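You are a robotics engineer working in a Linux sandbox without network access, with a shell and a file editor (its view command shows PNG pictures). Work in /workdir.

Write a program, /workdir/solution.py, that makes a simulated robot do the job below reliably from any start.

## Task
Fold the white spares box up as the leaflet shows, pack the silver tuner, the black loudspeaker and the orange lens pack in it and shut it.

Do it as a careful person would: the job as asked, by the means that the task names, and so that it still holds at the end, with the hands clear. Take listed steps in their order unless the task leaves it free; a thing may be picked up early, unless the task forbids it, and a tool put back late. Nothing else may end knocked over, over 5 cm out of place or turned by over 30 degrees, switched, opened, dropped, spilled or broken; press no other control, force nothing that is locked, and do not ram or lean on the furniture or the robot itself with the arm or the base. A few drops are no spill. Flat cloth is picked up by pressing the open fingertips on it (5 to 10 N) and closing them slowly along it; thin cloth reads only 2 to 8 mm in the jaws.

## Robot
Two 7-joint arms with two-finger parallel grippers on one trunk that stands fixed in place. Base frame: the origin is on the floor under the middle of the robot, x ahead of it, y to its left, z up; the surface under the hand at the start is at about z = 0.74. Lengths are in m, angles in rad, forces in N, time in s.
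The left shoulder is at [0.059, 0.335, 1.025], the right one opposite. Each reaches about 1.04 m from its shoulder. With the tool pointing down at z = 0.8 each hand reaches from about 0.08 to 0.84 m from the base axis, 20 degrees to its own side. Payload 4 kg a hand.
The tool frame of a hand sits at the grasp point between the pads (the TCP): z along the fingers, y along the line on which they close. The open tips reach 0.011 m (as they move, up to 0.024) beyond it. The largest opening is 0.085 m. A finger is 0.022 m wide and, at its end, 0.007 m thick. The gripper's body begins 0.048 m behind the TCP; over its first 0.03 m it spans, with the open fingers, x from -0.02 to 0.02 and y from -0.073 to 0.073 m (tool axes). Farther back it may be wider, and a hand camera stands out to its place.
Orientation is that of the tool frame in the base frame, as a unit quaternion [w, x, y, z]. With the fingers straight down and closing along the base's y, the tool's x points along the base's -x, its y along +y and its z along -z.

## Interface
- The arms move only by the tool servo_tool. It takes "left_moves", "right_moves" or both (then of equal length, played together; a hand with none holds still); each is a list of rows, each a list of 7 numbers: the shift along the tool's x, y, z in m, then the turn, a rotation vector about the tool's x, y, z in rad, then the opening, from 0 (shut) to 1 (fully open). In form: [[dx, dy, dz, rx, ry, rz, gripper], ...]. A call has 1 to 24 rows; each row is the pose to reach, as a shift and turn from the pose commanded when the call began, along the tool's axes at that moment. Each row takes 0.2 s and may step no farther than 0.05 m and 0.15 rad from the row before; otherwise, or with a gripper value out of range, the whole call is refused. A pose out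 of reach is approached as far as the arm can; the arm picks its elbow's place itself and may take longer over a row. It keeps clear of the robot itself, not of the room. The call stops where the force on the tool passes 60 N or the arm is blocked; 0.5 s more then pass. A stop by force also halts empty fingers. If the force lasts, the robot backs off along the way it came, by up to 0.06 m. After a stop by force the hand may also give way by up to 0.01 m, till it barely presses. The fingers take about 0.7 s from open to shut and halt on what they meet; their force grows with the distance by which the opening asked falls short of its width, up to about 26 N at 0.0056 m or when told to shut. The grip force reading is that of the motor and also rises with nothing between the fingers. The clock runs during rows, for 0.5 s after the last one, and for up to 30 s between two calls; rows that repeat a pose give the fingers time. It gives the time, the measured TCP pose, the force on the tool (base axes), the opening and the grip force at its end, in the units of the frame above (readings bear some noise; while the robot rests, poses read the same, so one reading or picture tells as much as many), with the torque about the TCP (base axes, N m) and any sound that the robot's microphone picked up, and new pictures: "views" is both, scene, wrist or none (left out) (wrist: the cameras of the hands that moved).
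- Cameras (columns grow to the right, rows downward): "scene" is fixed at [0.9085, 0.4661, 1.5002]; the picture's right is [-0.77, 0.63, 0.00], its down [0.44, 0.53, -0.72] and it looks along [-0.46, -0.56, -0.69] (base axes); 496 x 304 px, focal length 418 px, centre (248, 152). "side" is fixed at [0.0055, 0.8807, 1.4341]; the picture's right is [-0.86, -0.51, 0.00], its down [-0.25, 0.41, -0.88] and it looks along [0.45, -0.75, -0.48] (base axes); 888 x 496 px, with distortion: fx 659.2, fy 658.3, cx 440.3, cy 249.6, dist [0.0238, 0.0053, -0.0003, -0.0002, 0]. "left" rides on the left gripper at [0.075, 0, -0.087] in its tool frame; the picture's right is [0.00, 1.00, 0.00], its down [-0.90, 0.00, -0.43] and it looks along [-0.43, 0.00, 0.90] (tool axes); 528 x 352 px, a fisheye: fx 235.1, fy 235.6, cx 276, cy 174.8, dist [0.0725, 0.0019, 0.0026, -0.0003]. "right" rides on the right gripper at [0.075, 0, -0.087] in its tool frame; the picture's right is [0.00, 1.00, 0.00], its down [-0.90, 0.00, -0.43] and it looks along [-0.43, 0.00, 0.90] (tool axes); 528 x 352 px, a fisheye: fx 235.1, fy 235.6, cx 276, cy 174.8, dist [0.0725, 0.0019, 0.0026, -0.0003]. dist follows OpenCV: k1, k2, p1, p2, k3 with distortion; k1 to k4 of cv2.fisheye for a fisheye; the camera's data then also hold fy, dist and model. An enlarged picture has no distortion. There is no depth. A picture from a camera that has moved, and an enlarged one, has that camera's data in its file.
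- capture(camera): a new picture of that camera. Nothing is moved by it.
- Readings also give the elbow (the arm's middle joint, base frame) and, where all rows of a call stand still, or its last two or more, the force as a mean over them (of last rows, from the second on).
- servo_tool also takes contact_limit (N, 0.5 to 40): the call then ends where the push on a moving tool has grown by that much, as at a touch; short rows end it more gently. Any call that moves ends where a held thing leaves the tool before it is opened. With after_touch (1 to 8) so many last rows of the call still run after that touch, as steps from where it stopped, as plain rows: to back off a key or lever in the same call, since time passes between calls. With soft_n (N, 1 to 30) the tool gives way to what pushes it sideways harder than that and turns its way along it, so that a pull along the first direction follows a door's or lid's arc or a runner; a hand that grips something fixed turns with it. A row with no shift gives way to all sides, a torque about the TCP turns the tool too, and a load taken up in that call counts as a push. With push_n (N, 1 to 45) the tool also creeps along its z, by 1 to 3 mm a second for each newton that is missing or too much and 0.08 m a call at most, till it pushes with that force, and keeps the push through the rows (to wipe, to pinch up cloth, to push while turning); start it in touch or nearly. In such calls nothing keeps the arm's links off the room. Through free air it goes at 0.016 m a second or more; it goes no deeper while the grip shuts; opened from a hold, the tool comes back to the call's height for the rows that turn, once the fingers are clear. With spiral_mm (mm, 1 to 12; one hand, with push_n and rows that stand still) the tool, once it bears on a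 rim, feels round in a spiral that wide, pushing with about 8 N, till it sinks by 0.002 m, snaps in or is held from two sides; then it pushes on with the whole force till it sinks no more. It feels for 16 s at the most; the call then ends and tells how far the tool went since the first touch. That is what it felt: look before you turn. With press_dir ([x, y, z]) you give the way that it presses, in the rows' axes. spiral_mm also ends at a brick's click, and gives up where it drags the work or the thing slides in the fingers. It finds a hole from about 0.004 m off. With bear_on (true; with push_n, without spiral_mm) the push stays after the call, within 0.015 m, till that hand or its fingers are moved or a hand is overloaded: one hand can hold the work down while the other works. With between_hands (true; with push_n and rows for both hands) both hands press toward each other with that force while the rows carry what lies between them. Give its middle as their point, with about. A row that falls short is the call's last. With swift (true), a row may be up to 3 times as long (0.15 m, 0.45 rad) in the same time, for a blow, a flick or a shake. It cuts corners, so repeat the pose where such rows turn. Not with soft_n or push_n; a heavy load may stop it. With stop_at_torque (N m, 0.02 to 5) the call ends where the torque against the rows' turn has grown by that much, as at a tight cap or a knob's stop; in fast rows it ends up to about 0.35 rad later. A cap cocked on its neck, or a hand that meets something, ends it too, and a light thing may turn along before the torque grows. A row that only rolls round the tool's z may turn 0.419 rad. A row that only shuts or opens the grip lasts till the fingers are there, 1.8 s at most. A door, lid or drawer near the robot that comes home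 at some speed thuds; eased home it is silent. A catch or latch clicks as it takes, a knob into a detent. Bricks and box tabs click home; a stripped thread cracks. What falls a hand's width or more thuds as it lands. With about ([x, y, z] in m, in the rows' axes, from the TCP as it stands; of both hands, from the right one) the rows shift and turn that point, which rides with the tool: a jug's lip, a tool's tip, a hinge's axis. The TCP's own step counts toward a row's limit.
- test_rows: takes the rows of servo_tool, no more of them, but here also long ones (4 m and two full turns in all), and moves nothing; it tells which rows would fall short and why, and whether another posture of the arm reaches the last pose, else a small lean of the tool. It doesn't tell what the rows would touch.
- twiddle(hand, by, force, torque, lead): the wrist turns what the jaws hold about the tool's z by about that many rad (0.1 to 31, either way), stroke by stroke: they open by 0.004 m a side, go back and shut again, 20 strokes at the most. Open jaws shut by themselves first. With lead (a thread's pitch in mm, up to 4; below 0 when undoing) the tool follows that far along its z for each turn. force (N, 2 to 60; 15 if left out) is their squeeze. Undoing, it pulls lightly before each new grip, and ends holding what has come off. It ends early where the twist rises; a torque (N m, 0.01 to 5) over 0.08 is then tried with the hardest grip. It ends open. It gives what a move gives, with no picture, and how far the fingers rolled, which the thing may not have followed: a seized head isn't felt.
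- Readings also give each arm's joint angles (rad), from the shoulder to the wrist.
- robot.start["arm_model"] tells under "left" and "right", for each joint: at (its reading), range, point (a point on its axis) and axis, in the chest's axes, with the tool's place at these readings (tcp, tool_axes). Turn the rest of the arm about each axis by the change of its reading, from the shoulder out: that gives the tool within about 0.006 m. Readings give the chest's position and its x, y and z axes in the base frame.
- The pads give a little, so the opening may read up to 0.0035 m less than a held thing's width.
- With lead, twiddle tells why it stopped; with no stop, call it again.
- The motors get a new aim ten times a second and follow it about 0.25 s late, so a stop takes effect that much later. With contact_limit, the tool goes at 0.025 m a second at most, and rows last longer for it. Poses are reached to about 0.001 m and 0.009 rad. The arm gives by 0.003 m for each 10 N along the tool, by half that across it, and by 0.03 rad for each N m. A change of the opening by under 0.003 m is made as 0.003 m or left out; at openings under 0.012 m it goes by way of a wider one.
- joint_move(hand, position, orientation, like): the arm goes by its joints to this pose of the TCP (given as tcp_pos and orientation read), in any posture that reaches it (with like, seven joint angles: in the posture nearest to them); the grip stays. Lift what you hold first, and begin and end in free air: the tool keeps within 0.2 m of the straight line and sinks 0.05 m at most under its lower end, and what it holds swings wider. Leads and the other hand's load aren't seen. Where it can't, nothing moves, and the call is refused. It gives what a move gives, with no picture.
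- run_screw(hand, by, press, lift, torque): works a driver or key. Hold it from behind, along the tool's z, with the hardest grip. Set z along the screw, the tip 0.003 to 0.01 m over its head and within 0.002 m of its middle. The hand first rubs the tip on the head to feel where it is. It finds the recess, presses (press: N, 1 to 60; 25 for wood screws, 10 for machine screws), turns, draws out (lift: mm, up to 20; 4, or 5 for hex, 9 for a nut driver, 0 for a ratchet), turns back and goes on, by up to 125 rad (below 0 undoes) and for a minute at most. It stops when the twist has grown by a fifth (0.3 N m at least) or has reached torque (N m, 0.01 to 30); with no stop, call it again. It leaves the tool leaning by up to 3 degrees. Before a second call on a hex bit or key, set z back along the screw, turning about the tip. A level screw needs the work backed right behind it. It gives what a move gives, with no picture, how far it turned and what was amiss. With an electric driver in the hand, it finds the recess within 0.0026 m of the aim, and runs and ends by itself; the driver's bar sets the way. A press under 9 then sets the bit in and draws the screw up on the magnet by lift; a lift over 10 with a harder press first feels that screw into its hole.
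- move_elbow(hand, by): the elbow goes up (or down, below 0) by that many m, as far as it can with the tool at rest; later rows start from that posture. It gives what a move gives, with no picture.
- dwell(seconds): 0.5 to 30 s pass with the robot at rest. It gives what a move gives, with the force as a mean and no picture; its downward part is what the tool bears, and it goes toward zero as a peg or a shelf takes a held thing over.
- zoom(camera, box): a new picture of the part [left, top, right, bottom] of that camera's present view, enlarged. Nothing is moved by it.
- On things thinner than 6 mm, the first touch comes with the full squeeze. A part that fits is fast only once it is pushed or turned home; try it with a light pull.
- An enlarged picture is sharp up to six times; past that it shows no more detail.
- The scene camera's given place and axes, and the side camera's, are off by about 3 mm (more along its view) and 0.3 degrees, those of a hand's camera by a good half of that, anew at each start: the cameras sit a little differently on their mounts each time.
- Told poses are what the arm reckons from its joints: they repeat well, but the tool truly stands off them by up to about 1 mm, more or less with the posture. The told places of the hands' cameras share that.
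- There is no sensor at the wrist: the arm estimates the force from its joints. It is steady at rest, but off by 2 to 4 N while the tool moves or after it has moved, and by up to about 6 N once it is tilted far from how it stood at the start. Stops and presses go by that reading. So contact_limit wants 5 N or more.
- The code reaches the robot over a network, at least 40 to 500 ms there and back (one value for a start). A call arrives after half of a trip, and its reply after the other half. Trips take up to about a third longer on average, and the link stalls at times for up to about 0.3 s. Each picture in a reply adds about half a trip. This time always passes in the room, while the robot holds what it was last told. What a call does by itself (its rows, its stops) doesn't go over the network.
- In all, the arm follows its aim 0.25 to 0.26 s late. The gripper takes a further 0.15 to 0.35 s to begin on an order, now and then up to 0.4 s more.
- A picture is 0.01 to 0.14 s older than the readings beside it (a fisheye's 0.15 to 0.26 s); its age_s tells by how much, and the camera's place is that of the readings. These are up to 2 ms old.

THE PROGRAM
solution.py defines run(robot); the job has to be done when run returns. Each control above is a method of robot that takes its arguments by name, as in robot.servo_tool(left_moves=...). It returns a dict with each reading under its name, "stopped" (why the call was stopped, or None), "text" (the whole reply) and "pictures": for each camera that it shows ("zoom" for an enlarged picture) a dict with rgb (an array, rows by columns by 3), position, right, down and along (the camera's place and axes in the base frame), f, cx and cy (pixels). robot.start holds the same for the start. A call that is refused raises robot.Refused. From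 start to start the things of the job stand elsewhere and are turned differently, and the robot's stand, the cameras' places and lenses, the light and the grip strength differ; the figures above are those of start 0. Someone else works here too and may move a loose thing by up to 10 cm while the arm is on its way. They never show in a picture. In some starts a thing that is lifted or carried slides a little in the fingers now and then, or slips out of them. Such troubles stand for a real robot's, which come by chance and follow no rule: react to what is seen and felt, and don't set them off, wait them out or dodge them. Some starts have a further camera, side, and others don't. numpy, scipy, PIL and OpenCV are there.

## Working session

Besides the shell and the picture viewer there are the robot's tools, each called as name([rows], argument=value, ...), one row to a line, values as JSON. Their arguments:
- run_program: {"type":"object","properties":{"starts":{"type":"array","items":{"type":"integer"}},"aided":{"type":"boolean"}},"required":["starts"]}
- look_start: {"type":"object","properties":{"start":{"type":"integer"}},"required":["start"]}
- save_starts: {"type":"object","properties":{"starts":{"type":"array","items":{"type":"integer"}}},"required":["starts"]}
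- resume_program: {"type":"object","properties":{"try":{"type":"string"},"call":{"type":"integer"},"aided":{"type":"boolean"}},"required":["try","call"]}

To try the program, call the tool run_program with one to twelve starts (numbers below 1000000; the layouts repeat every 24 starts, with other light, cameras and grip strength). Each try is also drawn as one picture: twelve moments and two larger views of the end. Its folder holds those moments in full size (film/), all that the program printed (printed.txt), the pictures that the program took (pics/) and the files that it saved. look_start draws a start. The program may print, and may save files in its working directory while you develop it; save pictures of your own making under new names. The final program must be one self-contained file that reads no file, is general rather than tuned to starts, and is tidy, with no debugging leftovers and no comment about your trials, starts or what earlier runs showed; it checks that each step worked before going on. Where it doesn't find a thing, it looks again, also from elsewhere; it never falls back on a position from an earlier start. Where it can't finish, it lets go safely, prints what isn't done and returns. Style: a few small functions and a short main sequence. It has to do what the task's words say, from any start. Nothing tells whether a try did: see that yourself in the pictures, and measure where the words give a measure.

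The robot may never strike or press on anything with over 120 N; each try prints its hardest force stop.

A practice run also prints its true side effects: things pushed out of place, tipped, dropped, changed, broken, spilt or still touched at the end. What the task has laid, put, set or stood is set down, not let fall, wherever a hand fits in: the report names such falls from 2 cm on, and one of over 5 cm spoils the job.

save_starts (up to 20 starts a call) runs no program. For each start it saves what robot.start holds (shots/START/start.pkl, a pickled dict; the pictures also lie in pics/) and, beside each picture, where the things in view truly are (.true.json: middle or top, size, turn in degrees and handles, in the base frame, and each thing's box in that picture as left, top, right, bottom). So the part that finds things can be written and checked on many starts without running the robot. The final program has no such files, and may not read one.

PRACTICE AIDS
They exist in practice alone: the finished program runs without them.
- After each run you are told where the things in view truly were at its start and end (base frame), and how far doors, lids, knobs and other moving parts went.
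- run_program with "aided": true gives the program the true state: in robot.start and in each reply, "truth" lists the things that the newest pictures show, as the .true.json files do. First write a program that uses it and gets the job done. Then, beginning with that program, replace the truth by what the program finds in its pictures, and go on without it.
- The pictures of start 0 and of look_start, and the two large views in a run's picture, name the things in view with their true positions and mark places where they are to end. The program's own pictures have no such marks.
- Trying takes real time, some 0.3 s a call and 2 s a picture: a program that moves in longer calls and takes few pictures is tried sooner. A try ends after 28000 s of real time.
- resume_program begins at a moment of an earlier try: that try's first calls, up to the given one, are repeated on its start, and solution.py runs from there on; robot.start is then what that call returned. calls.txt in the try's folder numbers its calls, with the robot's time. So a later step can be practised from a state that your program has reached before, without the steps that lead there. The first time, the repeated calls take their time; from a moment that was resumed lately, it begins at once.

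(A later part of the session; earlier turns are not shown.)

```bash
cd /workdir; cat src/p1_arms.py src/p2_sight.py
```

```text
"""Folds the spares box, packs it and shuts it.

Lengths are in mm and angles in degrees; heights count from the table top.
The box's frame lies in the middle of its base: +y points to the lid, -y to the
front, and +x to the side that faces the robot once the box is squared up.
A pose is [tip x, y, z, camera's bearing, lean x, lean y, opening].
"""
import contextlib
import re

import cv2
import numpy as np
from scipy.spatial.transform import Rotation

TABLE = np.array([0, 0, 740.0])
UP = np.array([0, 0, 1.0])
HANDS = ("left", "right")
SHOULDER = {"left": np.array([59, 335, 285.0]), "right": np.array([59, -335, 285.0])}
WRIST_STOP = {"left": 145, "right": 215}
WRIST_BACK, WRIST_REACH = 334, 722
OPEN = 85
TIP_CORNERS = np.array([[x, y, 0.0] for x in (-11, 11) for y in (-7, 7)])


class Trouble(Exception):
    """A move did not go as meant; the step may be tried again."""


class Unfinished(Exception):
    """A step could not be done."""


# ---------------------------------------------------------------- geometry

def cos(angle):
    return np.cos(np.radians(angle))


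def sin(angle):
    return np.sin(np.radians(angle))


def unit(bearing):
    return np.array([cos(bearing), sin(bearing), 0.0])


def turn(axis, angle):
    return Rotation.from_rotvec(np.asarray(axis, float) * angle, degrees=True).as_matrix()


def wrap(angle, period=360):
    return (angle + period / 2) % period - period / 2


def stance(camera, lean=0, towards=0):
    """A hand with its camera at one bearing and its wrist leaning towards another."""
    return np.array([camera, *lean * unit(towards)[:2]])


def tool_axes(held):
    camera, lean_x, lean_y = held
    return turn([-lean_y, lean_x, 0], 1) @ turn(UP, camera) @ np.diag([1, -1, -1])


def stance_of(axes):
    up = -axes[:, 2]
    lean = np.degrees(np.arccos(np.clip(up[2], -1, 1)))
    towards = np.degrees(np.arctan2(up[1], up[0]))
    camera = turn(unit(towards + 90), -lean) @ axes[:, 0]
    return stance(np.degrees(np.arctan2(camera[1], camera[0])), lean, towards)


def tip_length(opening):
    """How far the fingertips reach beyond the TCP."""
    return np.sqrt(57.15 ** 2 - (opening / 2 - 4.9) ** 2) - 32.6


def shifted(pose, by):
    return np.array([*pose[:3] + by, *pose[3:]])


def raised(pose, height):
    return np.array([*pose[:2], max(pose[2], height), *pose[3:]])


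def opened(pose, opening):
    return np.array([*pose[:6], min(opening, OPEN)])


class Place:
    """A frame on the table."""

    def __init__(self, x=0.0, y=0.0, yaw=0.0):
        self.x, self.y, self.yaw = x, y, yaw

    def world(self, points):
        return np.asarray(points, float) @ turn(UP, self.yaw).T + [self.x, self.y, 0]

    def local(self, points):
        return (np.asarray(points, float) - [self.x, self.y, 0]) @ turn(UP, self.yaw)

    def pose(self, tip, held, opening=0):
        lean = turn(UP, self.yaw)[:2, :2] @ held[1:]
        return np.array([*self.world(tip), held[0] + self.yaw, *lean, opening])

    def touch(self, point, held, push=-UP):
        """The pose in which shut fingertips, going along push, meet the point with their leading edge."""
        corners = TIP_CORNERS @ tool_axes(held).T
        lead = np.exp(corners @ push)
        return self.pose(point - lead @ corners / lead.sum(), held)


WORLD = Place()


# ---------------------------------------------------------------- arms

class Arms:
    def __init__(self, robot):
        self.robot, self.reading, self.sounds = robot, robot.start, ""
        self.aim = {hand: self.measured(hand, self.width(hand)) for hand in HANDS}

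    def width(self, hand):
        return min(OPEN, self.reading[hand + "_gripper_width"] * 1000)

    def force(self, hand):
        return np.array(self.reading[hand + "_contact_force"])

    def measured(self, hand, opening=None):
        opening = self.aim[hand][6] if opening is None else opening
        axes = Rotation.from_quat(np.roll(self.reading[hand + "_orientation"], -1)).as_matrix()
        tcp = np.array(self.reading[hand + "_tcp_pos"]) * 1000 - TABLE
        return self.unwound(hand, [*tcp + axes[:, 2] * tip_length(opening), *stance_of(axes), opening])

    def tip(self, hand):
        return self.measured(hand)[:3]

    def give(self, hand):
        """How far the tip is pushed off its aim."""
        return self.tip(hand) - self.aim[hand][:3]

    @staticmethod
    def unwound(hand, pose):
        """The same pose, with the bearing counted from the stop of that wrist."""
        pose = np.array(pose, float)
        pose[3] = (pose[3] - WRIST_STOP[hand]) % 360 + WRIST_STOP[hand]
        return pose

    @staticmethod
    def span(hand, pose):
        return np.linalg.norm(pose[:3] - tool_axes(pose[3:6])[:, 2] * WRIST_BACK - SHOULDER[hand])

    def eased(self, hand, pose):
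        """The pose, leaning towards the shoulder as far as the arm needs to reach it."""
        pose = self.unwound(hand, pose)
        home = (SHOULDER[hand] - pose[:3])[:2]
        for _ in range(100):
            if self.span(hand, pose) <= WRIST_REACH:
                break
            pose[4:6] += 0.5 * home / np.linalg.norm(home)
        return pose

    def rows(self, ways, step):
        """The poses of the ways, cut into steps that the arms take together."""
        last, rows = {hand: self.aim[hand] for hand in ways}, []
        for i in range(max(map(len, ways.values()))):
            goal = {hand: self.eased(hand, way[min(i, len(way) - 1)]) for hand, way in ways.items()}
            gaps = [goal[hand] - last[hand] for hand in ways]
            count = int(max(max(np.linalg.norm(gap[:3]) / step, np.linalg.norm(gap[3:6]) / 7) for gap in gaps)) + 1
            for share in np.arange(1, count + 1) / count:
                rows.append({hand: (last[hand] + (goal[hand] - last[hand]) * share, goal[hand][6]) for hand in ways})
            last = goal
        return rows

    def relative(self, hand, pose, opening):
        """A pose as a row of servo_tool."""
        aim = self.aim[hand]
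        base, axes = tool_axes(aim[3:6]), tool_axes(pose[3:6])
        shift = pose[:3] - axes[:, 2] * tip_length(pose[6]) - aim[:3] + base[:, 2] * tip_length(aim[6])
        spin = Rotation.from_matrix(base.T @ axes).as_rotvec()
        return [float(value) for value in (*shift @ base / 1000, *spin, opening / OPEN)]

    def move(self, step=32, carrying=False, gently=False, **ways):
        """Takes one hand or both through lists of poses, at most step mm in a row."""
        rows, options = self.rows(ways, step), {"contact_limit": 10} if gently else {}
        while rows:
            part = rows[:24]
            moves = {hand + "_moves": [self.relative(hand, *row[hand]) for row in part] for hand in part[0]}
            self.reading = self.robot.servo_tool(**moves, **options)
            text, stopped = self.reading["text"], self.reading["stopped"]
            self.sounds += " ".join(re.findall(r"heard.*", text))
            if not stopped and "out of reach" not in text:
                self.aim.update({hand: pose for hand, (pose, _) in part[-1].items()})
                rows = rows[24:]
                continue
            done = max(0, int((re.findall(r"row (\d+)", text) or [1])[0]) - 1)
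            before = {hand: (pose, pose[6]) for hand, pose in self.aim.items()}
            self.aim = {hand: self.measured(hand, {**before, **rows[min(done, len(rows) - 1)]}[hand][1]) for hand in HANDS}
            if gently:
                return
            if carrying or "left the tool" not in (stopped or ""):
                raise Trouble(stopped or "a pose is out of reach")
            rows = [{**before, **row} for row in rows[min(done, len(rows) - 1):]]

    def seek(self, hand, pose, limit=30, tries=3):
        """Makes up for the give of the arm, until the tip is at the pose or the force at the limit."""
        for _ in range(tries):
            error = pose[:3] - self.tip(hand)
            if np.linalg.norm(error) < 1.2 or np.linalg.norm(self.force(hand)) > limit:
                return
            self.move(**{hand: [shifted(self.aim[hand], error)] * 2})

    def over(self, hand, pose, height=85):
        """A way to the pose that keeps the tip at that height or above."""
        way = [raised(self.aim[hand], height), raised(pose, height), pose]
        return way[int(self.aim[hand][2] >= height):len(way) - int(pose[2] >= height)]

    def wait(self, seconds):
        self.reading = self.robot.dwell(seconds=seconds)

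    def bulk(self):
        """Balls (centre, radius) that cover both arms."""
        balls = []
        for hand in HANDS:
            pose = self.measured(hand, self.width(hand))
            tip, axes, jaw = pose[:3], tool_axes(pose[3:6]), pose[6] / 2
            parts = [((0, side * (jaw + out), -back), size) for side in (-1, 1)
                     for out, back, size in ((3, 8, 15), (8, 25, 17), (14, 45, 20))]
            parts += [((0, side * (30 + jaw / 2), -70), 27) for side in (-1, 0, 1)]
            parts += [((0, 0, -back), 50) for back in range(110, 340, 35)]
            parts += [((70, 0, -115), 40), ((55, 0, -185), 55)]
            balls += [(tip + axes @ offset, size) for offset, size in parts]
            elbow = np.array(self.reading[hand + "_elbow"]) * 1000 - TABLE
            balls += [(centre, 60) for centre in np.linspace(tip - axes[:, 2] * WRIST_BACK, elbow, 8)]
        return balls


# ---------------------------------------------------------------- the box and the things

def mirrored(outline):
    return outline + [(-x, y) for x, y in reversed(outline)]


# name: parent, a point of the crease, bearing away from the crease, outline on the flat blank
PANELS = {
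    "base": (None, (0, 0), 0, mirrored([(86.5, -81.5), (86.5, 81.5)])),
    "front wall": ("base", (0, -81.5), -90, mirrored([(88, -81.5), (88, -130.5)])),
    "wall top": ("front wall", (0, -130.5), -90, mirrored([(86, -130.5), (85, -137.4)])),
    "inner wall": ("wall top", (0, -137.4), -90,
                   mirrored([(84, -137.4), (81, -183.5), (63, -183.5), (61, -188.7), (33, -188.7), (31, -183.5)])),
    "back wall": ("base", (0, 81.5), 90, mirrored([(87, 81.5), (87, 130.5)])),
    "lid": ("back wall", (0, 130.5), 90, mirrored([(83.5, 130.5), (83.5, 283.6)])),
    "flap": ("lid", (0, 283.6), 90, mirrored([(78, 283.6), (66, 324)])),
}
SIGN = {"near": 1, "far": -1}
for side, sign in SIGN.items():
    for name, parent, crease, bearing, outline in (
            ("side", "base", (86.5, 0), 0, [(86.5, -80), (135.7, -80), (135.7, 80), (86.5, 80)]),
            ("front ear", side + " side", (0, -78.3), -90,
             [(89.5, -78.3), (134, -78.3), (134, -119), (124, -139), (89.5, -139)]),
            ("back ear", side + " side", (0, 78.3), 90,
             [(89.5, 78.3), (134.5, 78.3), (134.5, 115), (124, 135), (89.5, 135)]),
            ("wing", "lid", (82, 0), 0,
             [(82, 138), (90, 140), (100, 145), (112, 158), (124, 180), (124, 260), (82, 276)])):
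        PANELS[f"{side} {name}"] = (parent, (sign * crease[0], crease[1]), 90 + sign * (bearing - 90),
                                    [(sign * x, y) for x, y in outline])
HALF_CARD = 1.4
COLOUR_WEIGHTS = np.float32([1, 0.3, 0.3])

# name: length, width and height of the body; where it goes in the box
THINGS = {
    "silver tuner": ((52, 38, 17), (-33, -18)),
    "black loudspeaker": ((70, 32, 19), (0, 40)),
    "orange lens pack": ((56, 40, 20), (38, -18)),
}


def folded(angles):
    """For each panel, the map from the flat blank to the box's frame."""
    maps = {None: (np.eye(3), UP * HALF_CARD)}
    for name, (parent, crease, bearing, _) in PANELS.items():
        (outer, shift), point = maps[parent], np.array([*crease, 0.0])
        own = turn(unit(bearing - 90), angles[name]) if angles.get(name) else np.eye(3)
        maps[name] = (outer @ own, outer @ (point - own @ point) + shift)
    return maps


def on_panel(name, point, angles):
    """A point of the blank (z counts from the middle of the card) in the box's frame."""
    axes, shift = folded(angles)[name]
    return axes @ point + shift


def place_of(state):
    return Place(state["x"], state["y"], state["yaw"])


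def apart(one, other):
    return np.hypot(one["x"] - other["x"], one["y"] - other["y"])


def box_faces(state):
    maps, place = folded(state), place_of(state)
    spin, origin = turn(UP, place.yaw), place.world(UP * state.get("z", 0))
    return [(outline @ maps[name][0][:, :2].T + maps[name][1]) @ spin.T + origin
            for name, (*_, outline) in PANELS.items()]


def block_faces(state, size):
    corners = place_of(state).world(np.array([[x, y, z] for x in (-0.5, 0.5) for y in (-0.5, 0.5) for z in (0, 1)]) * size)
    return [corners[list(face)] for face in ((1, 3, 7, 5), (0, 1, 3, 2), (4, 5, 7, 6), (0, 1, 5, 4), (2, 3, 7, 6))]


# ---------------------------------------------------------------- sight

def on_ground(eye, points):
    """Where the lines of sight through the points meet the table."""
    return eye[:2] + (points[:, :2] - eye[:2]) * eye[2] / np.maximum(eye[2] - points[:, 2:], eye[2] / 3)


class View:
    """A hand camera's picture, laid out on a patch of the table's plane."""

    def __init__(self, picture, balls, low, high, cell, mounting=0, edge=0):
        self.eye = np.array(picture["position"]) * 1000 - TABLE + mounting
        self.low, self.cell = np.array(low, float), cell
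        self.x, self.y = np.meshgrid(*(np.arange(a, b, cell, dtype=np.float32) for a, b in zip(low, high)))
        rays = (np.dstack([self.x, self.y, 0 * self.x]) - self.eye).astype(np.float32)
        rays /= np.linalg.norm(rays, axis=2, keepdims=True)
        right, down, along = (rays @ np.float32(picture[axis]) for axis in ("right", "down", "along"))
        off_axis = np.arccos(np.clip(along, -1, 1 - 1e-7))
        bent = off_axis * (1 + sum(k * off_axis ** (2 * n + 2) for n, k in enumerate(picture["dist"]))) / np.sin(off_axis)
        u, v = picture["cx"] - 0.5 + picture["f"] * bent * right, picture["cy"] - 0.5 + picture["fy"] * bent * down
        rows, columns = picture["rgb"].shape[:2]
        self.rgb = cv2.remap(picture["rgb"].astype(np.float32), np.float32(u), np.float32(v), cv2.INTER_LINEAR) + 1
        self.seen = (u > 1) & (u < columns - 2) & (v > 1) & (v < rows - 2) & (off_axis < 1.02) & (self.x > edge)
        for centre, radius in balls:
            distance = np.linalg.norm(centre - self.eye)
            if distance > radius + 12:
                self.seen &= rays @ np.float32(centre - self.eye) < np.sqrt(distance ** 2 - radius ** 2)
        self.red, self.blue = self.rgb[..., 0], np.log(self.rgb[..., 2] / self.rgb[..., 0])
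        lit = self.seen & (self.rgb[..., 2] > 60)
        if lit.sum() < 500:
            raise Trouble("the table is out of sight")
        table = lit & (abs(self.blue - np.percentile(self.blue[lit], 88)) < 0.07)
        self.warmth = np.median(self.blue[table]) - self.blue
        self.light = self.red / np.median(self.red[table])

    def foreign(self):
        """+1 where the colour is not the table's, -1 where it is."""
        return np.clip(np.maximum((self.warmth - 0.14) / 0.07, (self.red - 218) / 15), -1, 1)

    def card(self):
        """+1 where there is white card, -1 where there is table, 0 where neither shows."""
        return self.sharpened(self.foreign() * self.seen)

    def solid(self):
        """+1 where something lies on the table, -1 where the table is bare."""
        return np.maximum(self.foreign(), np.clip((0.4 - self.light) / 0.1, -1, 1)) * self.seen

    def coloured(self, name):
        """+1 where something of that thing's colour lies, -1 where the table is bare."""
        orange = self.warmth + np.log(self.rgb[..., 1] / self.rgb[..., 2]) > 0.72
        black = self.light * np.exp(-self.warmth) < 0.72
        match = {"orange": orange, "black": black & ~orange, "silver": ~black & ~orange}[name.split()[0]]
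        return np.minimum(self.solid(), match)

    def sharpened(self, rough):
        """Rough evidence, with its borders moved to halfway between the colours on either side."""
        def brush(size):
            return cv2.getStructuringElement(cv2.MORPH_ELLIPSE, (int(size / self.cell) | 1,) * 2)

        def nearby(core):
            size = (int(16 / self.cell) | 1,) * 2
            weight = cv2.blur(np.float32(core), size)
            return cv2.blur(self.rgb * core[..., None], size) / np.maximum(weight, 1e-6)[..., None], weight > 0.02

        inside, outside = cv2.erode(np.uint8(rough > 0.3), brush(10)), cv2.erode(np.uint8(rough < -0.3), brush(4))
        (front, has_front), (back, has_back) = nearby(inside), nearby(outside)
        contrast = (front - back) * COLOUR_WEIGHTS
        share = ((self.rgb - back) * contrast).sum(axis=2) / np.maximum(((front - back) * contrast).sum(axis=2), 1)
        unlike_both = (rough > 0.3) & (share < 0)
        border = has_front & has_back & (inside == 0) & self.seen & ~unlike_both
        return np.where(border, np.clip(2 * share - 1, -1, 1), rough)

    def outline(self, faces):
        """The cells that the faces hide from the camera."""
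        mask = np.zeros(self.x.shape, np.uint8)
        for face in faces:
            cv2.fillPoly(mask, [np.int32((on_ground(self.eye, face) - self.low) / self.cell * 16)], 1, shift=4)
        return mask

    def fit(self, evidence, faces, state, steps):
        """Changes the entries of the state named in steps till the faces cover the evidence best."""
        def score(trial):
            mask = self.outline(faces(trial))
            return cv2.mean(evidence, mask)[0] * cv2.countNonZero(mask)

        evidence, best = np.float32(evidence), None
        for scale in (1, 1 / 2, 1 / 4, 1 / 8, 1 / 16):
            best, better = score(state), True
            while better:
                better = False
                for key, sense in ((key, sense) for key in steps for sense in (1, -1)):
                    trial = {**state, key: state[key] + sense * scale * steps[key]}
                    if key in PANELS and trial[key] < (-60 if "ear" in key else 0):
                        continue
                    value = score(trial)
                    if value > best + 2:
                        state, best, better = trial, value, True
        return state, best

    def agreement(self, evidence, faces):
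        """How well the rim of the faces' outline parts evidence inside from none outside: 1 at best."""
        mask = self.outline(faces)
        brush = np.ones((int(12 / self.cell) | 1,) * 2, np.uint8)
        inside, outside = (mask > cv2.erode(mask, brush)) & self.seen, (cv2.dilate(mask, brush) > mask) & self.seen
        if min(inside.sum(), outside.sum()) * self.cell ** 2 < 300:
            return 0.0
        return float(evidence[inside].mean() - evidence[outside].mean()) / 2


def table_edge(views):
    """The x of the table's near edge."""
    blue = sum(((view.foreign() < -0.5) & view.seen & (view.light > 0.5)).sum(axis=0) for view in views)
    seen = sum(view.seen.sum(axis=0) for view in views)
    share = blue / np.maximum(seen, 30)
    reach = int(20 / views[0].cell)
    rise = np.convolve(share, [1] * reach + [-1] * reach, "same")
    return float(views[0].x[0, np.argmax(rise)] - views[0].cell / 2)


def likely_places(view, evidence, faces, state, yaws):
    """The state moved to where the faces cover the evidence best, at each yaw, with its score."""
    found, evidence = [], np.float32(evidence)
    for yaw in yaws:
        trial = {**state, "x": float(view.x.mean()), "y": float(view.y.mean()), "yaw": yaw}
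        mask = view.outline(faces(trial))
        rim = cv2.dilate(mask, np.ones((int(40 / view.cell) | 1,) * 2, np.uint8))
        pattern = np.float32(2.0 * mask - rim)
        scores = cv2.filter2D(evidence, -1, pattern, borderType=cv2.BORDER_CONSTANT)
        best = np.unravel_index(np.argmax(scores), scores.shape)
        found.append((scores[best], {**trial, "x": float(view.x[best]), "y": float(view.y[best])}))
    return [state for _, state in sorted(found, key=lambda pair: -pair[0])]
```

```bash
cd /workdir; cat src/p3_cell.py
```

```text
# ---------------------------------------------------------------- the work cell

WHOLE_TABLE = (150, -800), (1050, 480)


class Cell(Arms):
    """The arms, with what is known of the box and the things."""

    def __init__(self, robot):
        super().__init__(robot)
        self.box, self.things, self.edge = dict.fromkeys(PANELS, 0.0), {}, 0
        self.mounting = {hand: np.zeros(3) for hand in HANDS}
        self.holder, self.packed = None, set()

    @property
    def place(self):
        """The box's frame; a held box goes along with the holding finger."""
        x, y = 0, 0
        if self.holder:
            x, y = (self.tip(self.holder["hand"]) - self.holder["from"])[:2]
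        return Place(self.box["x"] + x, self.box["y"] + y, self.box["yaw"])

    def photo(self, hand):
        """Takes a picture; gives a function that lays it out on a patch of the table."""
        picture = self.robot.capture(camera=hand)["pictures"][hand]
        balls, mounting = self.bulk(), tool_axes(self.measured(hand)[3:6]) @ self.mounting[hand]
        return lambda low, high, cell: View(picture, balls, low, high, cell, mounting, self.edge + 4)

    def fit_box(self, photo, guesses, steps):
        """The state that explains the photo best, starting from each guess, and how well it agrees."""
        eye = photo(*WHOLE_TABLE, 8).eye
        ground = np.vstack([on_ground(eye, face) for guess in guesses for face in box_faces(guess)])
        view = photo(ground.min(axis=0) - 45, ground.max(axis=0) + 45, 0.8)
        card = view.card()
        state, _ = max((view.fit(card, box_faces, guess, steps) for guess in guesses), key=lambda fit: fit[1])
        return state, view.agreement(card, box_faces(state))

    def overlook(self):
        """The pose from which the right hand's camera sees the whole box against the table."""
        middle = 70 if self.box["inner wall"] < 45 else 90 if self.box["lid"] < 45 else 150
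        return self.place.pose([100, middle, 200], stance(-180, 22, 0))

    def aside(self):
        """Where the left hand waits."""
        return self.place.pose([0, -270, 150], stance(40, 15, -90))

    def inspect(self, expected=None):
        """Looks at the box from above and measures its place and the angles of the panels named."""
        expected = expected or {}
        steps = {"x": 4, "y": 4, "yaw": 2, **dict.fromkeys(expected, 12)}
        before, self.box = self.box, {**self.box, **expected}
        for _ in range(3):
            self.move(left=self.over("left", self.aside()), right=self.over("right", self.overlook()))
            photo = self.photo("right")
            shapes = [{**self.box, **{name: before[name] + share * (expected[name] - before[name]) for name in expected}}
                      for share in (1, 0.5, 0)]
            state, agreement = self.fit_box(photo, shapes if expected else shapes[:1], steps)
            if agreement > 0.45 and apart(state, self.box) < 40:
                self.box = state
                return
            view = photo(*WHOLE_TABLE, 4)
            places = likely_places(view, view.card(), box_faces, self.box, self.box["yaw"] + np.arange(-60, 61, 6))
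            self.box = next((place for place in places if apart(place, before) < 160), self.box)
        raise Unfinished("the box cannot be made out")

    def confirm(self, hand):
        """Checks, just before a hand meets the box, that it is still where it was seen."""
        state, _ = self.fit_box(self.photo(hand), [self.box], {"x": 8, "y": 8})
        if apart(state, self.box) > 9:
            raise Trouble("the box has been moved")

    def calibrate(self):
        """Finds how the right camera sits on its mount, from two opposite views of the flat blank."""
        errors = []
        for camera in (170 - self.box["yaw"], -10 - self.box["yaw"]):
            self.move(right=[self.place.pose(unit(camera) * -25 + [0, 70, 220], stance(camera))])
            state, _ = self.fit_box(self.photo("right"), [{**self.box, "z": 0}], {"x": 4, "y": 4, "yaw": 2, "z": 4})
            errors.append(np.array([state["x"], state["y"], state["z"]]))
        error = (errors[1] - errors[0] * [1, 1, -1]) / 2
        if np.linalg.norm(error) > 15:
            raise Trouble("the blank has been moved")
        self.mounting["right"] -= error @ tool_axes(self.measured("right")[3:6])

    def fit_thing(self, photo, name, guess):
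        """The place of a thing near the guess, or None."""
        def faces(state):
            return block_faces(state, THINGS[name][0])

        view = photo((guess["x"] - 100, guess["y"] - 100), (guess["x"] + 100, guess["y"] + 100), 0.8)
        solid = view.solid()
        state, _ = view.fit(solid, faces, guess, {"x": 6, "y": 6, "yaw": 12})
        body = view.outline(faces(state)) > 0
        if view.agreement(solid, faces(state)) > 0.42 and (view.coloured(name)[body] > 0).mean() > 0.63:
            return state
        return None

    def spot(self, photo, name):
        """The place of a thing that lies on the table anywhere in the photo, or None."""
        view = photo(*WHOLE_TABLE, 4)
        guesses = likely_places(view, view.coloured(name), lambda state: block_faces(state, THINGS[name][0]), {}, range(0, 180, 15))
        return self.fit_thing(photo, name, guesses[0])

    def search(self, names):
        """Looks over the left part of the table from several places till these things are found."""
        for name in names:
            self.things.pop(name, None)
        for out, left, camera in ((190, 110, 90), (230, 0, 110), (120, 220, 90), (230, 130, 200), (130, 100, 0)):
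            if all(name in self.things for name in names):
                return
            self.move(left=self.over("left", WORLD.pose([self.edge + out, left, 260], stance(camera))))
            photo = self.photo("left")
            found = {name: self.spot(photo, name) for name in names if name not in self.things}
            self.things.update({name: state for name, state in found.items() if state})

    def survey(self):
        """Finds the table's edge, the flat blank and the things."""
        views = [View(self.robot.start["pictures"][hand], self.bulk(), *WHOLE_TABLE, 4) for hand in HANDS]
        for x, y in ((420, -200), (600, -250), (520, -50)):
            self.move(left=[WORLD.pose([450, 250, 260], stance(180))], right=[WORLD.pose([x, y, 260], stance(170), OPEN)])
            views.append(self.photo("right")(*WHOLE_TABLE, 4))
            edge = table_edge(views)
            card = np.clip(sum(view.card() for view in views), -1, 1) * (views[0].x > edge)
            self.box = likely_places(views[-1], card, box_faces, self.box, range(0, 360, 6))[0]
            if card[views[-1].outline(box_faces(self.box)) > 0].mean() > 0.7:
                self.edge = edge
                return self.search(THINGS)
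        raise Unfinished("the flat box was not found")

    def press(self, hand, spot, held, force=32):
        """Pins the box to the table with shut fingertips, without pushing it sideways."""
        pose = self.place.touch([*spot, 3], held)
        home = (SHOULDER[hand] - pose[:3]) * [1, 1, 0]
        dive = (0.3 * home / np.linalg.norm(home) - UP) * 19
        self.move(step=20, **{hand: [shifted(pose, UP * 2), shifted(pose, dive), shifted(pose, dive)]})
        felt = self.force(hand)
        self.move(**{hand: [shifted(pose, (dive + felt * [0.6, 0.6, 0]) * np.clip(force / max(felt[2], 1), 0.8, 1.9))] * 2})
        self.holder = {"hand": hand, "from": self.tip(hand)}

    def release(self):
        """From now on the box no longer goes along with the finger that held it."""
        place, self.holder = self.place, None
        self.box.update(x=place.x, y=place.y)

    def let_go(self):
        """Takes both hands straight up, clear of the box."""
        self.release()
        self.move(**{hand: [raised(self.measured(hand), self.tip(hand)[2] + 6), raised(self.measured(hand), 90)] for hand in HANDS})
```

```bash
cd /workdir; cat src/p4_steps.py src/p5_main.py
```

```text
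# ---------------------------------------------------------------- moving the box

def between(start, goal, share):
    return Place(start.x + (goal.x - start.x) * share, start.y + (goal.y - start.y) * share,
                 start.yaw + wrap(goal.yaw - start.yaw) * share)


def slide_blank(cell, goal):
    """Slides the flat blank over the table, with a corner of each open fingertip resting in one of its slots."""
    def pose(share, height):
        return opened(between(cell.place, goal, share).touch([0, -76.3, height], stance(-90, 40, 90)), OPEN)

    cell.move(right=cell.over("right", pose(0, 60)))
    cell.confirm("right")
    cell.move(right=[pose(0, 6)])
    cell.seek("right", pose(0, 6))
    cell.move(step=15, right=[pose(0, -9)] * 2)
    cell.move(step=15, right=[pose(share, -9) for share in (0.25, 0.5, 0.75, 1, 1)])
    cell.move(right=[shifted(cell.aim["right"], (pose(1, 0)[:3] - cell.tip("right")) * [1, 1, 0])])
    cell.box.update(x=goal.x, y=goal.y, yaw=goal.yaw)


def slide_tray(cell, goal):
    """Slides the tray over the table by its front wall."""
    def pose(share, opening, height=25):
        return between(cell.place, goal, share).pose([0, -78.5, height], stance(0), opening)

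    cell.move(left=cell.over("left", pose(0, 35, 75)))
    cell.confirm("right")
    cell.move(left=[pose(0, 35), pose(0, 0), pose(0, 0), pose(0, 0)])
    try:
        cell.move(step=20, carrying=True, left=[pose(share, 0) for share in (0.5, 1, 1)])
    finally:
        cell.move(left=[opened(cell.aim["left"], 35)] * 3)
    cell.box.update(x=goal.x, y=goal.y, yaw=goal.yaw)


def work_place(cell, room):
    """Where the box stands square to the robot, with that much room from its middle to the things."""
    x = cell.edge + (160 if cell.edge < 420 else 100)
    near = [thing["y"] for thing in cell.things.values() if abs(thing["x"] - x) < 200]
    return Place(x, min([y - room for y in near] + [130 - room]), 180)


# ---------------------------------------------------------------- folding

def fold(cell, name, to, stay=0):
    """The right hand folds a flat panel up and on past the angle at which it is to stand, while the left holds."""
    _, crease, bearing, outline = PANELS[name]
    out = unit(bearing)
    length = max(np.subtract(outline, crease) @ out[:2])
    middle = np.array([crease[0], crease[1] or {"side": 10, "wing": 210}[name.split()[1]], 0.0])
    upright = stance(-270 if name == "flap" else -180)
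    leaning = stance(upright[0], 20 * (name != "flap"), 90)

    def at(radius, height, held=upright):
        return cell.place.touch(middle + out * radius + UP * height, held, -out - UP)

    def arc(angle, radius, held=upright):
        return at(radius * cos(angle) + HALF_CARD * sin(angle), radius * sin(angle) + HALF_CARD * (1 - cos(angle)), held)

    cell.move(right=cell.over("right", at(length + 15, 5)))
    if cell.box[name] < 15:
        middle += out * crack(cell, at, length, turn(UP, cell.box["yaw"]) @ out)
    radius = length - 10
    cell.move(step=12, right=[at(length + 5, 2), at(length - 5, 3), at(length - 9, 9), at(length - 16, 16)]
              + [arc(angle, radius) for angle in (50, 70)]
              + [arc(angle, radius, leaning) for angle in np.linspace(90, to, 6)])
    cell.seek("right", arc(to, radius, leaning))
    if stay:
        cell.wait(stay)
    cell.move(right=[arc(angle, radius, leaning) for angle in np.linspace(to, 85, 4)[1:]] + [at(10, 70, leaning)])


def crack(cell, at, length, out):
    """Presses on the edge of a flat panel and lifts it by friction, so that a finger then fits under it.

    Gives how much farther out than expected the edge was met.
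    """
    for force in (18, 21, 24):
        cell.move(right=[at(length + 15, 5), at(length + 15, -1), at(length + 6, -1)])
        pose = at(length - 12, -1)
        for _ in range(5):
            cell.move(step=8, right=[pose])
            offset = (cell.tip("right") - at(length, 0)[:3]) @ out
            lacking, height = force - cell.force("right") @ out, cell.tip("right")[2]
            if offset < -10 or lacking < 1.5 and height < 0.6:
                break
            pose = shifted(pose, -out * np.clip(0.8 * lacking, 0, 8) - UP * max(0, height + 0.3))
        radius = length - cell.give("right") @ out
        cell.move(step=12, right=[at(offset + radius * cos(angle), radius * sin(angle)) for angle in (15, 35, 55)])
        lifted = np.linalg.norm(cell.give("right")) > 2.5
        cell.move(step=20, right=[at(offset + length * 0.7 + 8, length * 0.7 + 5), at(offset + length + 8, 8)])
        if offset < -10:
            break
        if lifted:
            return offset
    raise Trouble("an edge could not be lifted")


def sweep_ear(cell, hand, name, held, to=166):
    """Shut fingertips sweep an ear round its upright crease."""
    x, y = SIGN[name.split()[0]], 1 if "back" in name else -1
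    finger = np.vstack([TIP_CORNERS, TIP_CORNERS * [0.64, 2.1, 1] - UP * 15]) @ tool_axes(held).T
    way = []
    for angle in [-75, -40, *np.linspace(0, to, 10)]:
        along, push = np.array([-x * sin(angle), y * cos(angle), 0]), np.array([-x * cos(angle), -y * sin(angle), 0])
        lead = np.exp(finger @ push / 2)
        point = np.array([x * 89, y * 78.3, 0]) + along * 42 - push * HALF_CARD - lead @ finger / lead.sum()
        way.append(cell.place.pose([*point[:2], 9 - finger[:4, 2].min()], held))
    cell.move(**{hand: cell.over(hand, way[0])})
    cell.move(step=20, **{hand: way[1:] + way[-1:]})
    cell.move(**{hand: way[-2:-6:-1] + [raised(way[-5], 80)]})


def hold(cell, hand, spot, held):
    cell.move(**{hand: cell.over(hand, cell.place.touch([*spot, 75], held))})
    cell.confirm("right")
    cell.press(hand, spot, held)


def hold_base(cell, hand):
    hold(cell, hand, *(((0, -20), stance(0, 35, -90)) if hand == "left" else ((0, 40), stance(-270, 15, 90))))


def raise_sides(cell, names):
    hold_base(cell, "left")
    for name in names:
        fold(cell, name, 163)


def turn_back_ears(cell, names):
    hold_base(cell, "left")
    for name in names:
        sweep_ear(cell, "right", name, stance(-180, 8, 90))


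def turn_front_ears(cell, names):
    hold_base(cell, "right")
    for name in names:
        sweep_ear(cell, "left", name, stance(0, 8, -90))


def astride(cell, y, z, lean, opening, inset=0):
    """The left hand, leaning to the front, with the tip of its inner pad at (y, z) in the middle of the front."""
    across = np.array([0, cos(lean), sin(lean)])
    return cell.place.pose([0, y, z] - across * (opening / 2 + inset), stance(180, lean, -90), opening)


def raise_front(cell):
    """The left hand lifts the free edge by friction, then gets under it and raises the front wall."""
    def edge(y, z):
        return cell.place.touch([0, y, z], stance(270), unit(90) - UP)

    if cell.box["front wall"] < 25:
        cell.move(left=cell.over("left", edge(-194, 15)))
        cell.move(step=8, left=[edge(-192, 6), edge(-190, -1.5), edge(-173.5, -2), edge(-173.5, -2)])
        cell.move(step=6, left=[edge(*point) for point in ((-172.5, 14), (-168, 26), (-160, 36), (-153, 39))])
        cell.move(left=[edge(-175, 25), edge(-195, 25), astride(cell, -192, 25, 35, 0, 5), astride(cell, -192, 10, 35, 0, 5)])
    else:
        cell.move(left=cell.over("left", astride(cell, -160, 10, 35, 0, 5)))
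    cell.move(step=10, left=[astride(cell, y, z, 35, opening, 5) for y, z, opening in (
        (-160, 10, 0), (-152, 24, 0), (-141, 46, 0), (-118, 64, 30), (-94, 72, 52), (-68, 76, 52), (-50, 74, 52))])


def roll_front(cell, _):
    """The left hand rolls the inner wall over the ears and holds it there while the right one presses its tabs home."""
    def on_fold(height):
        return cell.place.touch([64, -77, height], stance(-270, 43, 0))

    hold_base(cell, "right")
    raise_front(cell)
    for y, z, lean in ((-48, 60, 35), (-48, 48, 33), (-51, 37, 25), (-57, 28, 14), (-54, 19, 6), (-50, 11, 2), (-49, 4, 0),
                       (-54, 6, 0), (-60, 8, -2), (-64, 10, -3), (-68, 12, -4), (-73, 11, -5)):
        opening = (y + 83.2 + max(lean / 20, -0.6 * lean)) / cos(lean)
        cell.move(step=5, left=[astride(cell, y, z, lean, opening)] * 2)
    try:
        cell.move(left=[astride(cell, -77, 9, -5, 8)] * 3)
        cell.release()
        cell.move(right=[raised(cell.aim["right"], 80), cell.place.pose([66, 30, 80], stance(-270, 43, 0)), on_fold(75), on_fold(58)])
        for depth in (45, 38, 31, 24, 17):
            cell.move(step=4, right=[on_fold(depth)] * 2)
            if cell.force("right")[2] > 34:
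                break
    finally:
        cell.move(left=[cell.place.pose([0, -78, 12], stance(180), OPEN)] * 5)
        cell.move(right=[raised(cell.measured("right"), 80), cell.place.pose([62, 60, 90], stance(-270, 25, 0))])


# ---------------------------------------------------------------- the lid

def behind(cell, point, normal, lean):
    """The right hand's shut fingertips, leaning to the right, against a face of the lid or the back wall."""
    return cell.place.touch(point, stance(-180, lean, 90), normal)


def raise_back(cell, _, tilt=45):
    """The left hand tips the tray by its front wall, and the right one folds the back wall up from below."""
    pivot = np.array([0, -83.0, 0])

    def pinch(angle, opening=0, height=20):
        return cell.place.pose(pivot + turn(unit(0), angle) @ [0, 4.5, height], stance(0, angle, -90), opening)

    def wall(angle, lean, gap=0):
        point = on_panel("back wall", [0, 109.5, -HALF_CARD - gap], {"back wall": angle})
        return behind(cell, pivot + turn(unit(0), tilt) @ (point - pivot), turn(unit(0), angle + tilt) @ UP, lean)

    cell.move(left=cell.over("left", pinch(0, 35, 75)))
    cell.confirm("right")
    cell.move(left=[pinch(0, 35), pinch(0), pinch(0), pinch(0)], right=[cell.place.pose([0, 350, 110], stance(-180, 15, 90))])
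    try:
        if cell.width("left") < 5:
            raise Trouble("the front wall was missed")
        cell.move(carrying=True, left=[pinch(angle) for angle in np.linspace(0, tilt, 9)[1:]])
        cell.move(carrying=True, right=[cell.place.pose([0, 220, 120], stance(-180, 55, 90)), wall(0, 72, 22)])
        way = [wall(angle, 72 - 0.65 * angle) for angle in (0, 15, 30, 45, 60, 75, 93)]
        cell.move(step=12, carrying=True, right=way + way[-1:])
        cell.move(right=way[-2:2:-1] + [wall(45, 40, 60)])
    finally:
        cell.move(right=[cell.place.pose([0, 350, 200], stance(-180, 20, 90))])
        cell.move(left=[pinch(angle) for angle in np.linspace(tilt, 0, 9)] + [pinch(0), pinch(0, 30), pinch(0, 30), pinch(0, 30)])


def press_front(cell):
    """Presses the front wall's rolled top down, so that its tabs sit fully home."""
    rim = cell.place.pose([0, -77, 52], stance(0))
    cell.move(left=cell.over("left", raised(rim, 60)))
    cell.move(step=4, left=[shifted(rim, -UP * 13)] * 2)


def fold_lid_panels(cell, names):
    """The left hand pins the lid to the table, and the right one folds its wings and its flap."""
    held = stance(0, 35, -90)

    def on_lid(angle):
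        return cell.place.touch([0, 81.5 + 113.5 * cos(angle), 113.5 * sin(angle) + 3], held)

    cell.confirm("right")
    cell.move(left=cell.over("left", on_lid(cell.box["back wall"] + 25), 120), right=[cell.place.pose([0, 340, 200], stance(-180, 10, 90))])
    cell.move(step=15, left=[on_lid(angle) for angle in np.linspace(cell.box["back wall"], 1, 4)])
    cell.press("left", (0, 195), held)
    try:
        for name in names:
            fold(cell, name, *((102, 0) if name == "flap" else (171, 4)))
    finally:
        cell.release()
        cell.move(right=[raised(cell.measured("right"), 90), cell.place.pose([0, 350, 150], stance(-180, 10, 90))])
        cell.move(step=15, left=[on_lid(angle) for angle in (0, 10, 20, 30, 45, 60)])


# ---------------------------------------------------------------- packing and shutting

def grip_on(cell, name):
    """The left hand's pose on a thing: upright and across it, or, far off, leaning about the line of the jaws."""
    thing, (length, width, _) = cell.things[name], THINGS[name][0]
    spot = np.array([thing["x"], thing["y"], 4.0])
    pose = WORLD.pose(spot, stance(wrap(thing["yaw"], 180)), width)
    if cell.span("left", pose) < WRIST_REACH:
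        return pose
    away = np.degrees(np.arctan2(*(spot - SHOULDER["left"])[1::-1]))
    camera = away + wrap(thing["yaw"] - away, 90)
    for lean in range(5, 55):
        pose = WORLD.pose(spot + UP * 10 * sin(lean), stance(camera, lean, camera + 180),
                          width if abs(wrap(camera - thing["yaw"], 180)) < 45 else length)
        if cell.span("left", raised(pose, 45)) < WRIST_REACH:
            return pose
    raise Unfinished(f"the {name} lies out of reach")


def pick_up(cell, name):
    """Grips the thing after a last look at it; gives the pose of the grip."""
    cell.move(left=cell.over("left", opened(raised(grip_on(cell, name), 75), OPEN)))
    seen = cell.fit_thing(cell.photo("left"), name, cell.things[name])
    if not seen:
        raise Trouble(f"the {name} is no longer there")
    cell.things[name] = seen
    grip = grip_on(cell, name)
    wide = opened(grip, grip[6] + 28)
    cell.move(left=[raised(wide, 75), raised(wide, 32)])
    cell.move(step=8, gently=True, left=[wide])
    if cell.tip("left")[2] > grip[2] + 5:
        raise Trouble(f"a finger came down on the {name}")
    cell.move(left=[opened(grip, grip[6] - 9)] * 4)
    if not -6 < cell.width("left") - grip[6] < 14:
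        cell.move(left=[wide] * 3)
        raise Trouble(f"the {name} is not in the jaws")
    return grip


def carry(cell, name):
    """Puts the thing into the box or, if it lies far off, down in front of the box."""
    grip = pick_up(cell, name)
    fetching = grip[4:6].any()
    if fetching:
        goal, height = np.array([*cell.place.world([0, -155, grip[2] - 1]), *grip[3:]]), 45
    else:
        goal, height = cell.place.pose([*THINGS[name][1], 5], stance(180)), 70
    goal = opened(goal, grip[6] - 9)
    cell.move(step=25, carrying=True, left=cell.over("left", raised(goal, 32), height))
    cell.move(step=8, gently=True, left=[goal])
    width = cell.width("left")
    cell.move(left=[opened(cell.aim["left"], width + 9)] * 4)
    if width < grip[6] - 6:
        raise Trouble(f"the {name} slipped")
    if not fetching:
        cell.packed.add(name)


def shut(cell, _):
    """The right hand swings the lid over; the left one backs the tray, tucks the flap in and presses the lid down."""
    def lid(wall, angle, along, lean, gap=0):
        point = on_panel("lid", [0, 130.5 + along, -HALF_CARD - gap], {"back wall": wall, "lid": angle})
        return behind(cell, point, turn(unit(0), wall + angle) @ UP, lean)

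    def front(y, z, lean=12):
        held = stance(270, lean, -90)
        return cell.place.pose([0, y, z] + tool_axes(held)[:, 0] * 11, held)

    cell.move(left=cell.over("left", front(-112, 70, 25)))
    cell.confirm("right")
    cell.move(left=[front(-108, 25, 25)], right=cell.over("right", cell.place.pose([0, 335, 45], stance(-180, 25, 90)), 150))
    cell.move(left=[front(-84, 25, 25)], right=[cell.place.pose([0, 290, 40], stance(-180, 45, 90)), lid(24, 0, 145, 58, 18)])
    cell.move(step=20, right=[lid(35, 0, 145, 58), lid(45, 0, 140, 60), lid(55, 0, 130, 62), lid(60, 0, 80, 62), lid(65, 0, 45, 58)])
    cell.move(step=10, right=[lid(78, 0, 40, 52), lid(89, 0, 40, 45), lid(89, 15, 40, 45), lid(89, 30, 42, 40),
                              lid(89, 45, 45, 30), lid(89, 58, 48, 30), lid(89, 72, 50, 30)])
    cell.seek("right", lid(90, 73, 50, 30), 15)
    cell.move(left=[front(-125, 25, 25), front(-125, 56)])
    cell.move(step=8, left=[front(-67, 56)] * 2)
    cell.move(step=4, right=[lid(90, 85, 50, 30)] * 2)
    cell.seek("right", lid(90, 83, 50, 30), 22, 4)
    cell.move(left=[front(-95, 58), front(-95, 100), front(-50, 100), front(-50, 85)])
    cell.move(step=8, gently=True, left=[front(-50, 51)])


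# ---------------------------------------------------------------- the job

def attempt(cell, action, *arguments):
    """Does the action, and takes the hands off the box whether or not it went through."""
    try:
        action(cell, *arguments)
    except Trouble as trouble:
        print(f"{action.__name__}: {trouble}")
    cell.let_go()


def ensure(cell, action, goals, also=None):
    """Repeats the action till the panels stand as they should.

    goals: {panel: (least angle, usual angle)}; also: usual angles of other panels that the action moves.
    """
    pending = list(goals)
    for _ in range(4):
        attempt(cell, action, pending)
        cell.inspect({**{name: usual for name, (_, usual) in goals.items()}, **(also or {})})
        pending = [name for name, (least, _) in goals.items() if cell.box[name] < least]
        if not pending:
            return
    raise Unfinished("the box's " + " and ".join(pending) + " would not fold")


def square_up(cell, slide, room):
    for _ in range(5):
        goal = work_place(cell, room)
        if np.hypot(goal.x - cell.box["x"], goal.y - cell.box["y"]) < 12 and abs(wrap(cell.box["yaw"] - 180)) < 3:
            return
        attempt(cell, slide, goal)
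        cell.inspect()
    raise Unfinished("the box would not slide to where both hands reach it")


def both(panel, value):
    return {f"{side} {panel}": value for side in SIGN}


def find_all(cell):
    cell.survey()
    attempt(cell, Cell.calibrate)
    cell.inspect()
    square_up(cell, slide_blank, 265)


def fold_tray(cell):
    ensure(cell, raise_sides, both("side", (78, 87)), {**both("front ear", -35), **both("back ear", -35)})
    ensure(cell, turn_back_ears, both("back ear", (25, 85)), both("side", 86))
    ensure(cell, turn_front_ears, both("front ear", (25, 85)), both("side", 85))
    ensure(cell, roll_front, {"front wall": (78, 90)}, {"wall top": 88, "inner wall": 90})
    cell.box.update({"front wall": 90, "wall top": 88, "inner wall": 90, **both("side", 89), **both("front ear", 90)})


def fold_lid(cell):
    square_up(cell, slide_tray, 180)
    ensure(cell, raise_back, {"back wall": (15, 26)})
    attempt(cell, press_front)
    ensure(cell, fold_lid_panels, {**both("wing", (89, 98)), "flap": (35, 52)}, {"back wall": 24})


def pack(cell):
    """Packs the things, the nearest first."""
    def distance(name):
        return apart(cell.things[name], dict(zip("xy", SHOULDER["left"])))

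    for _ in range(10):
        loose = [name for name in THINGS if name not in cell.packed]
        if not loose:
            return
        cell.move(right=[cell.place.pose([0, 330, 200], stance(-180, 10, 90))])
        cell.search(loose)
        found = [name for name in loose if name in cell.things]
        if not found:
            break
        attempt(cell, carry, min(found, key=distance))
    raise Unfinished("not packed: " + ", ".join(loose))


def close(cell):
    cell.inspect()
    ensure(cell, shut, {"lid": (84, 91), "back wall": (80, 88)}, {"flap": 88})


def run(robot):
    cell = Cell(robot)
    steps = [(find_all, "squaring up the blank"), (fold_tray, "folding the tray"), (fold_lid, "folding the lid"),
             (pack, "packing"), (close, "shutting the box")]
    try:
        while steps:
            steps[0][0](cell)
            steps.pop(0)
        print("The box is folded, packed and shut.")
    except (Trouble, Unfinished, robot.Refused) as problem:
        print(f"Stopped: {problem}. Not done: " + ", ".join(words for _, words in steps))
        with contextlib.suppress(Trouble, robot.Refused):
            cell.let_go()
```

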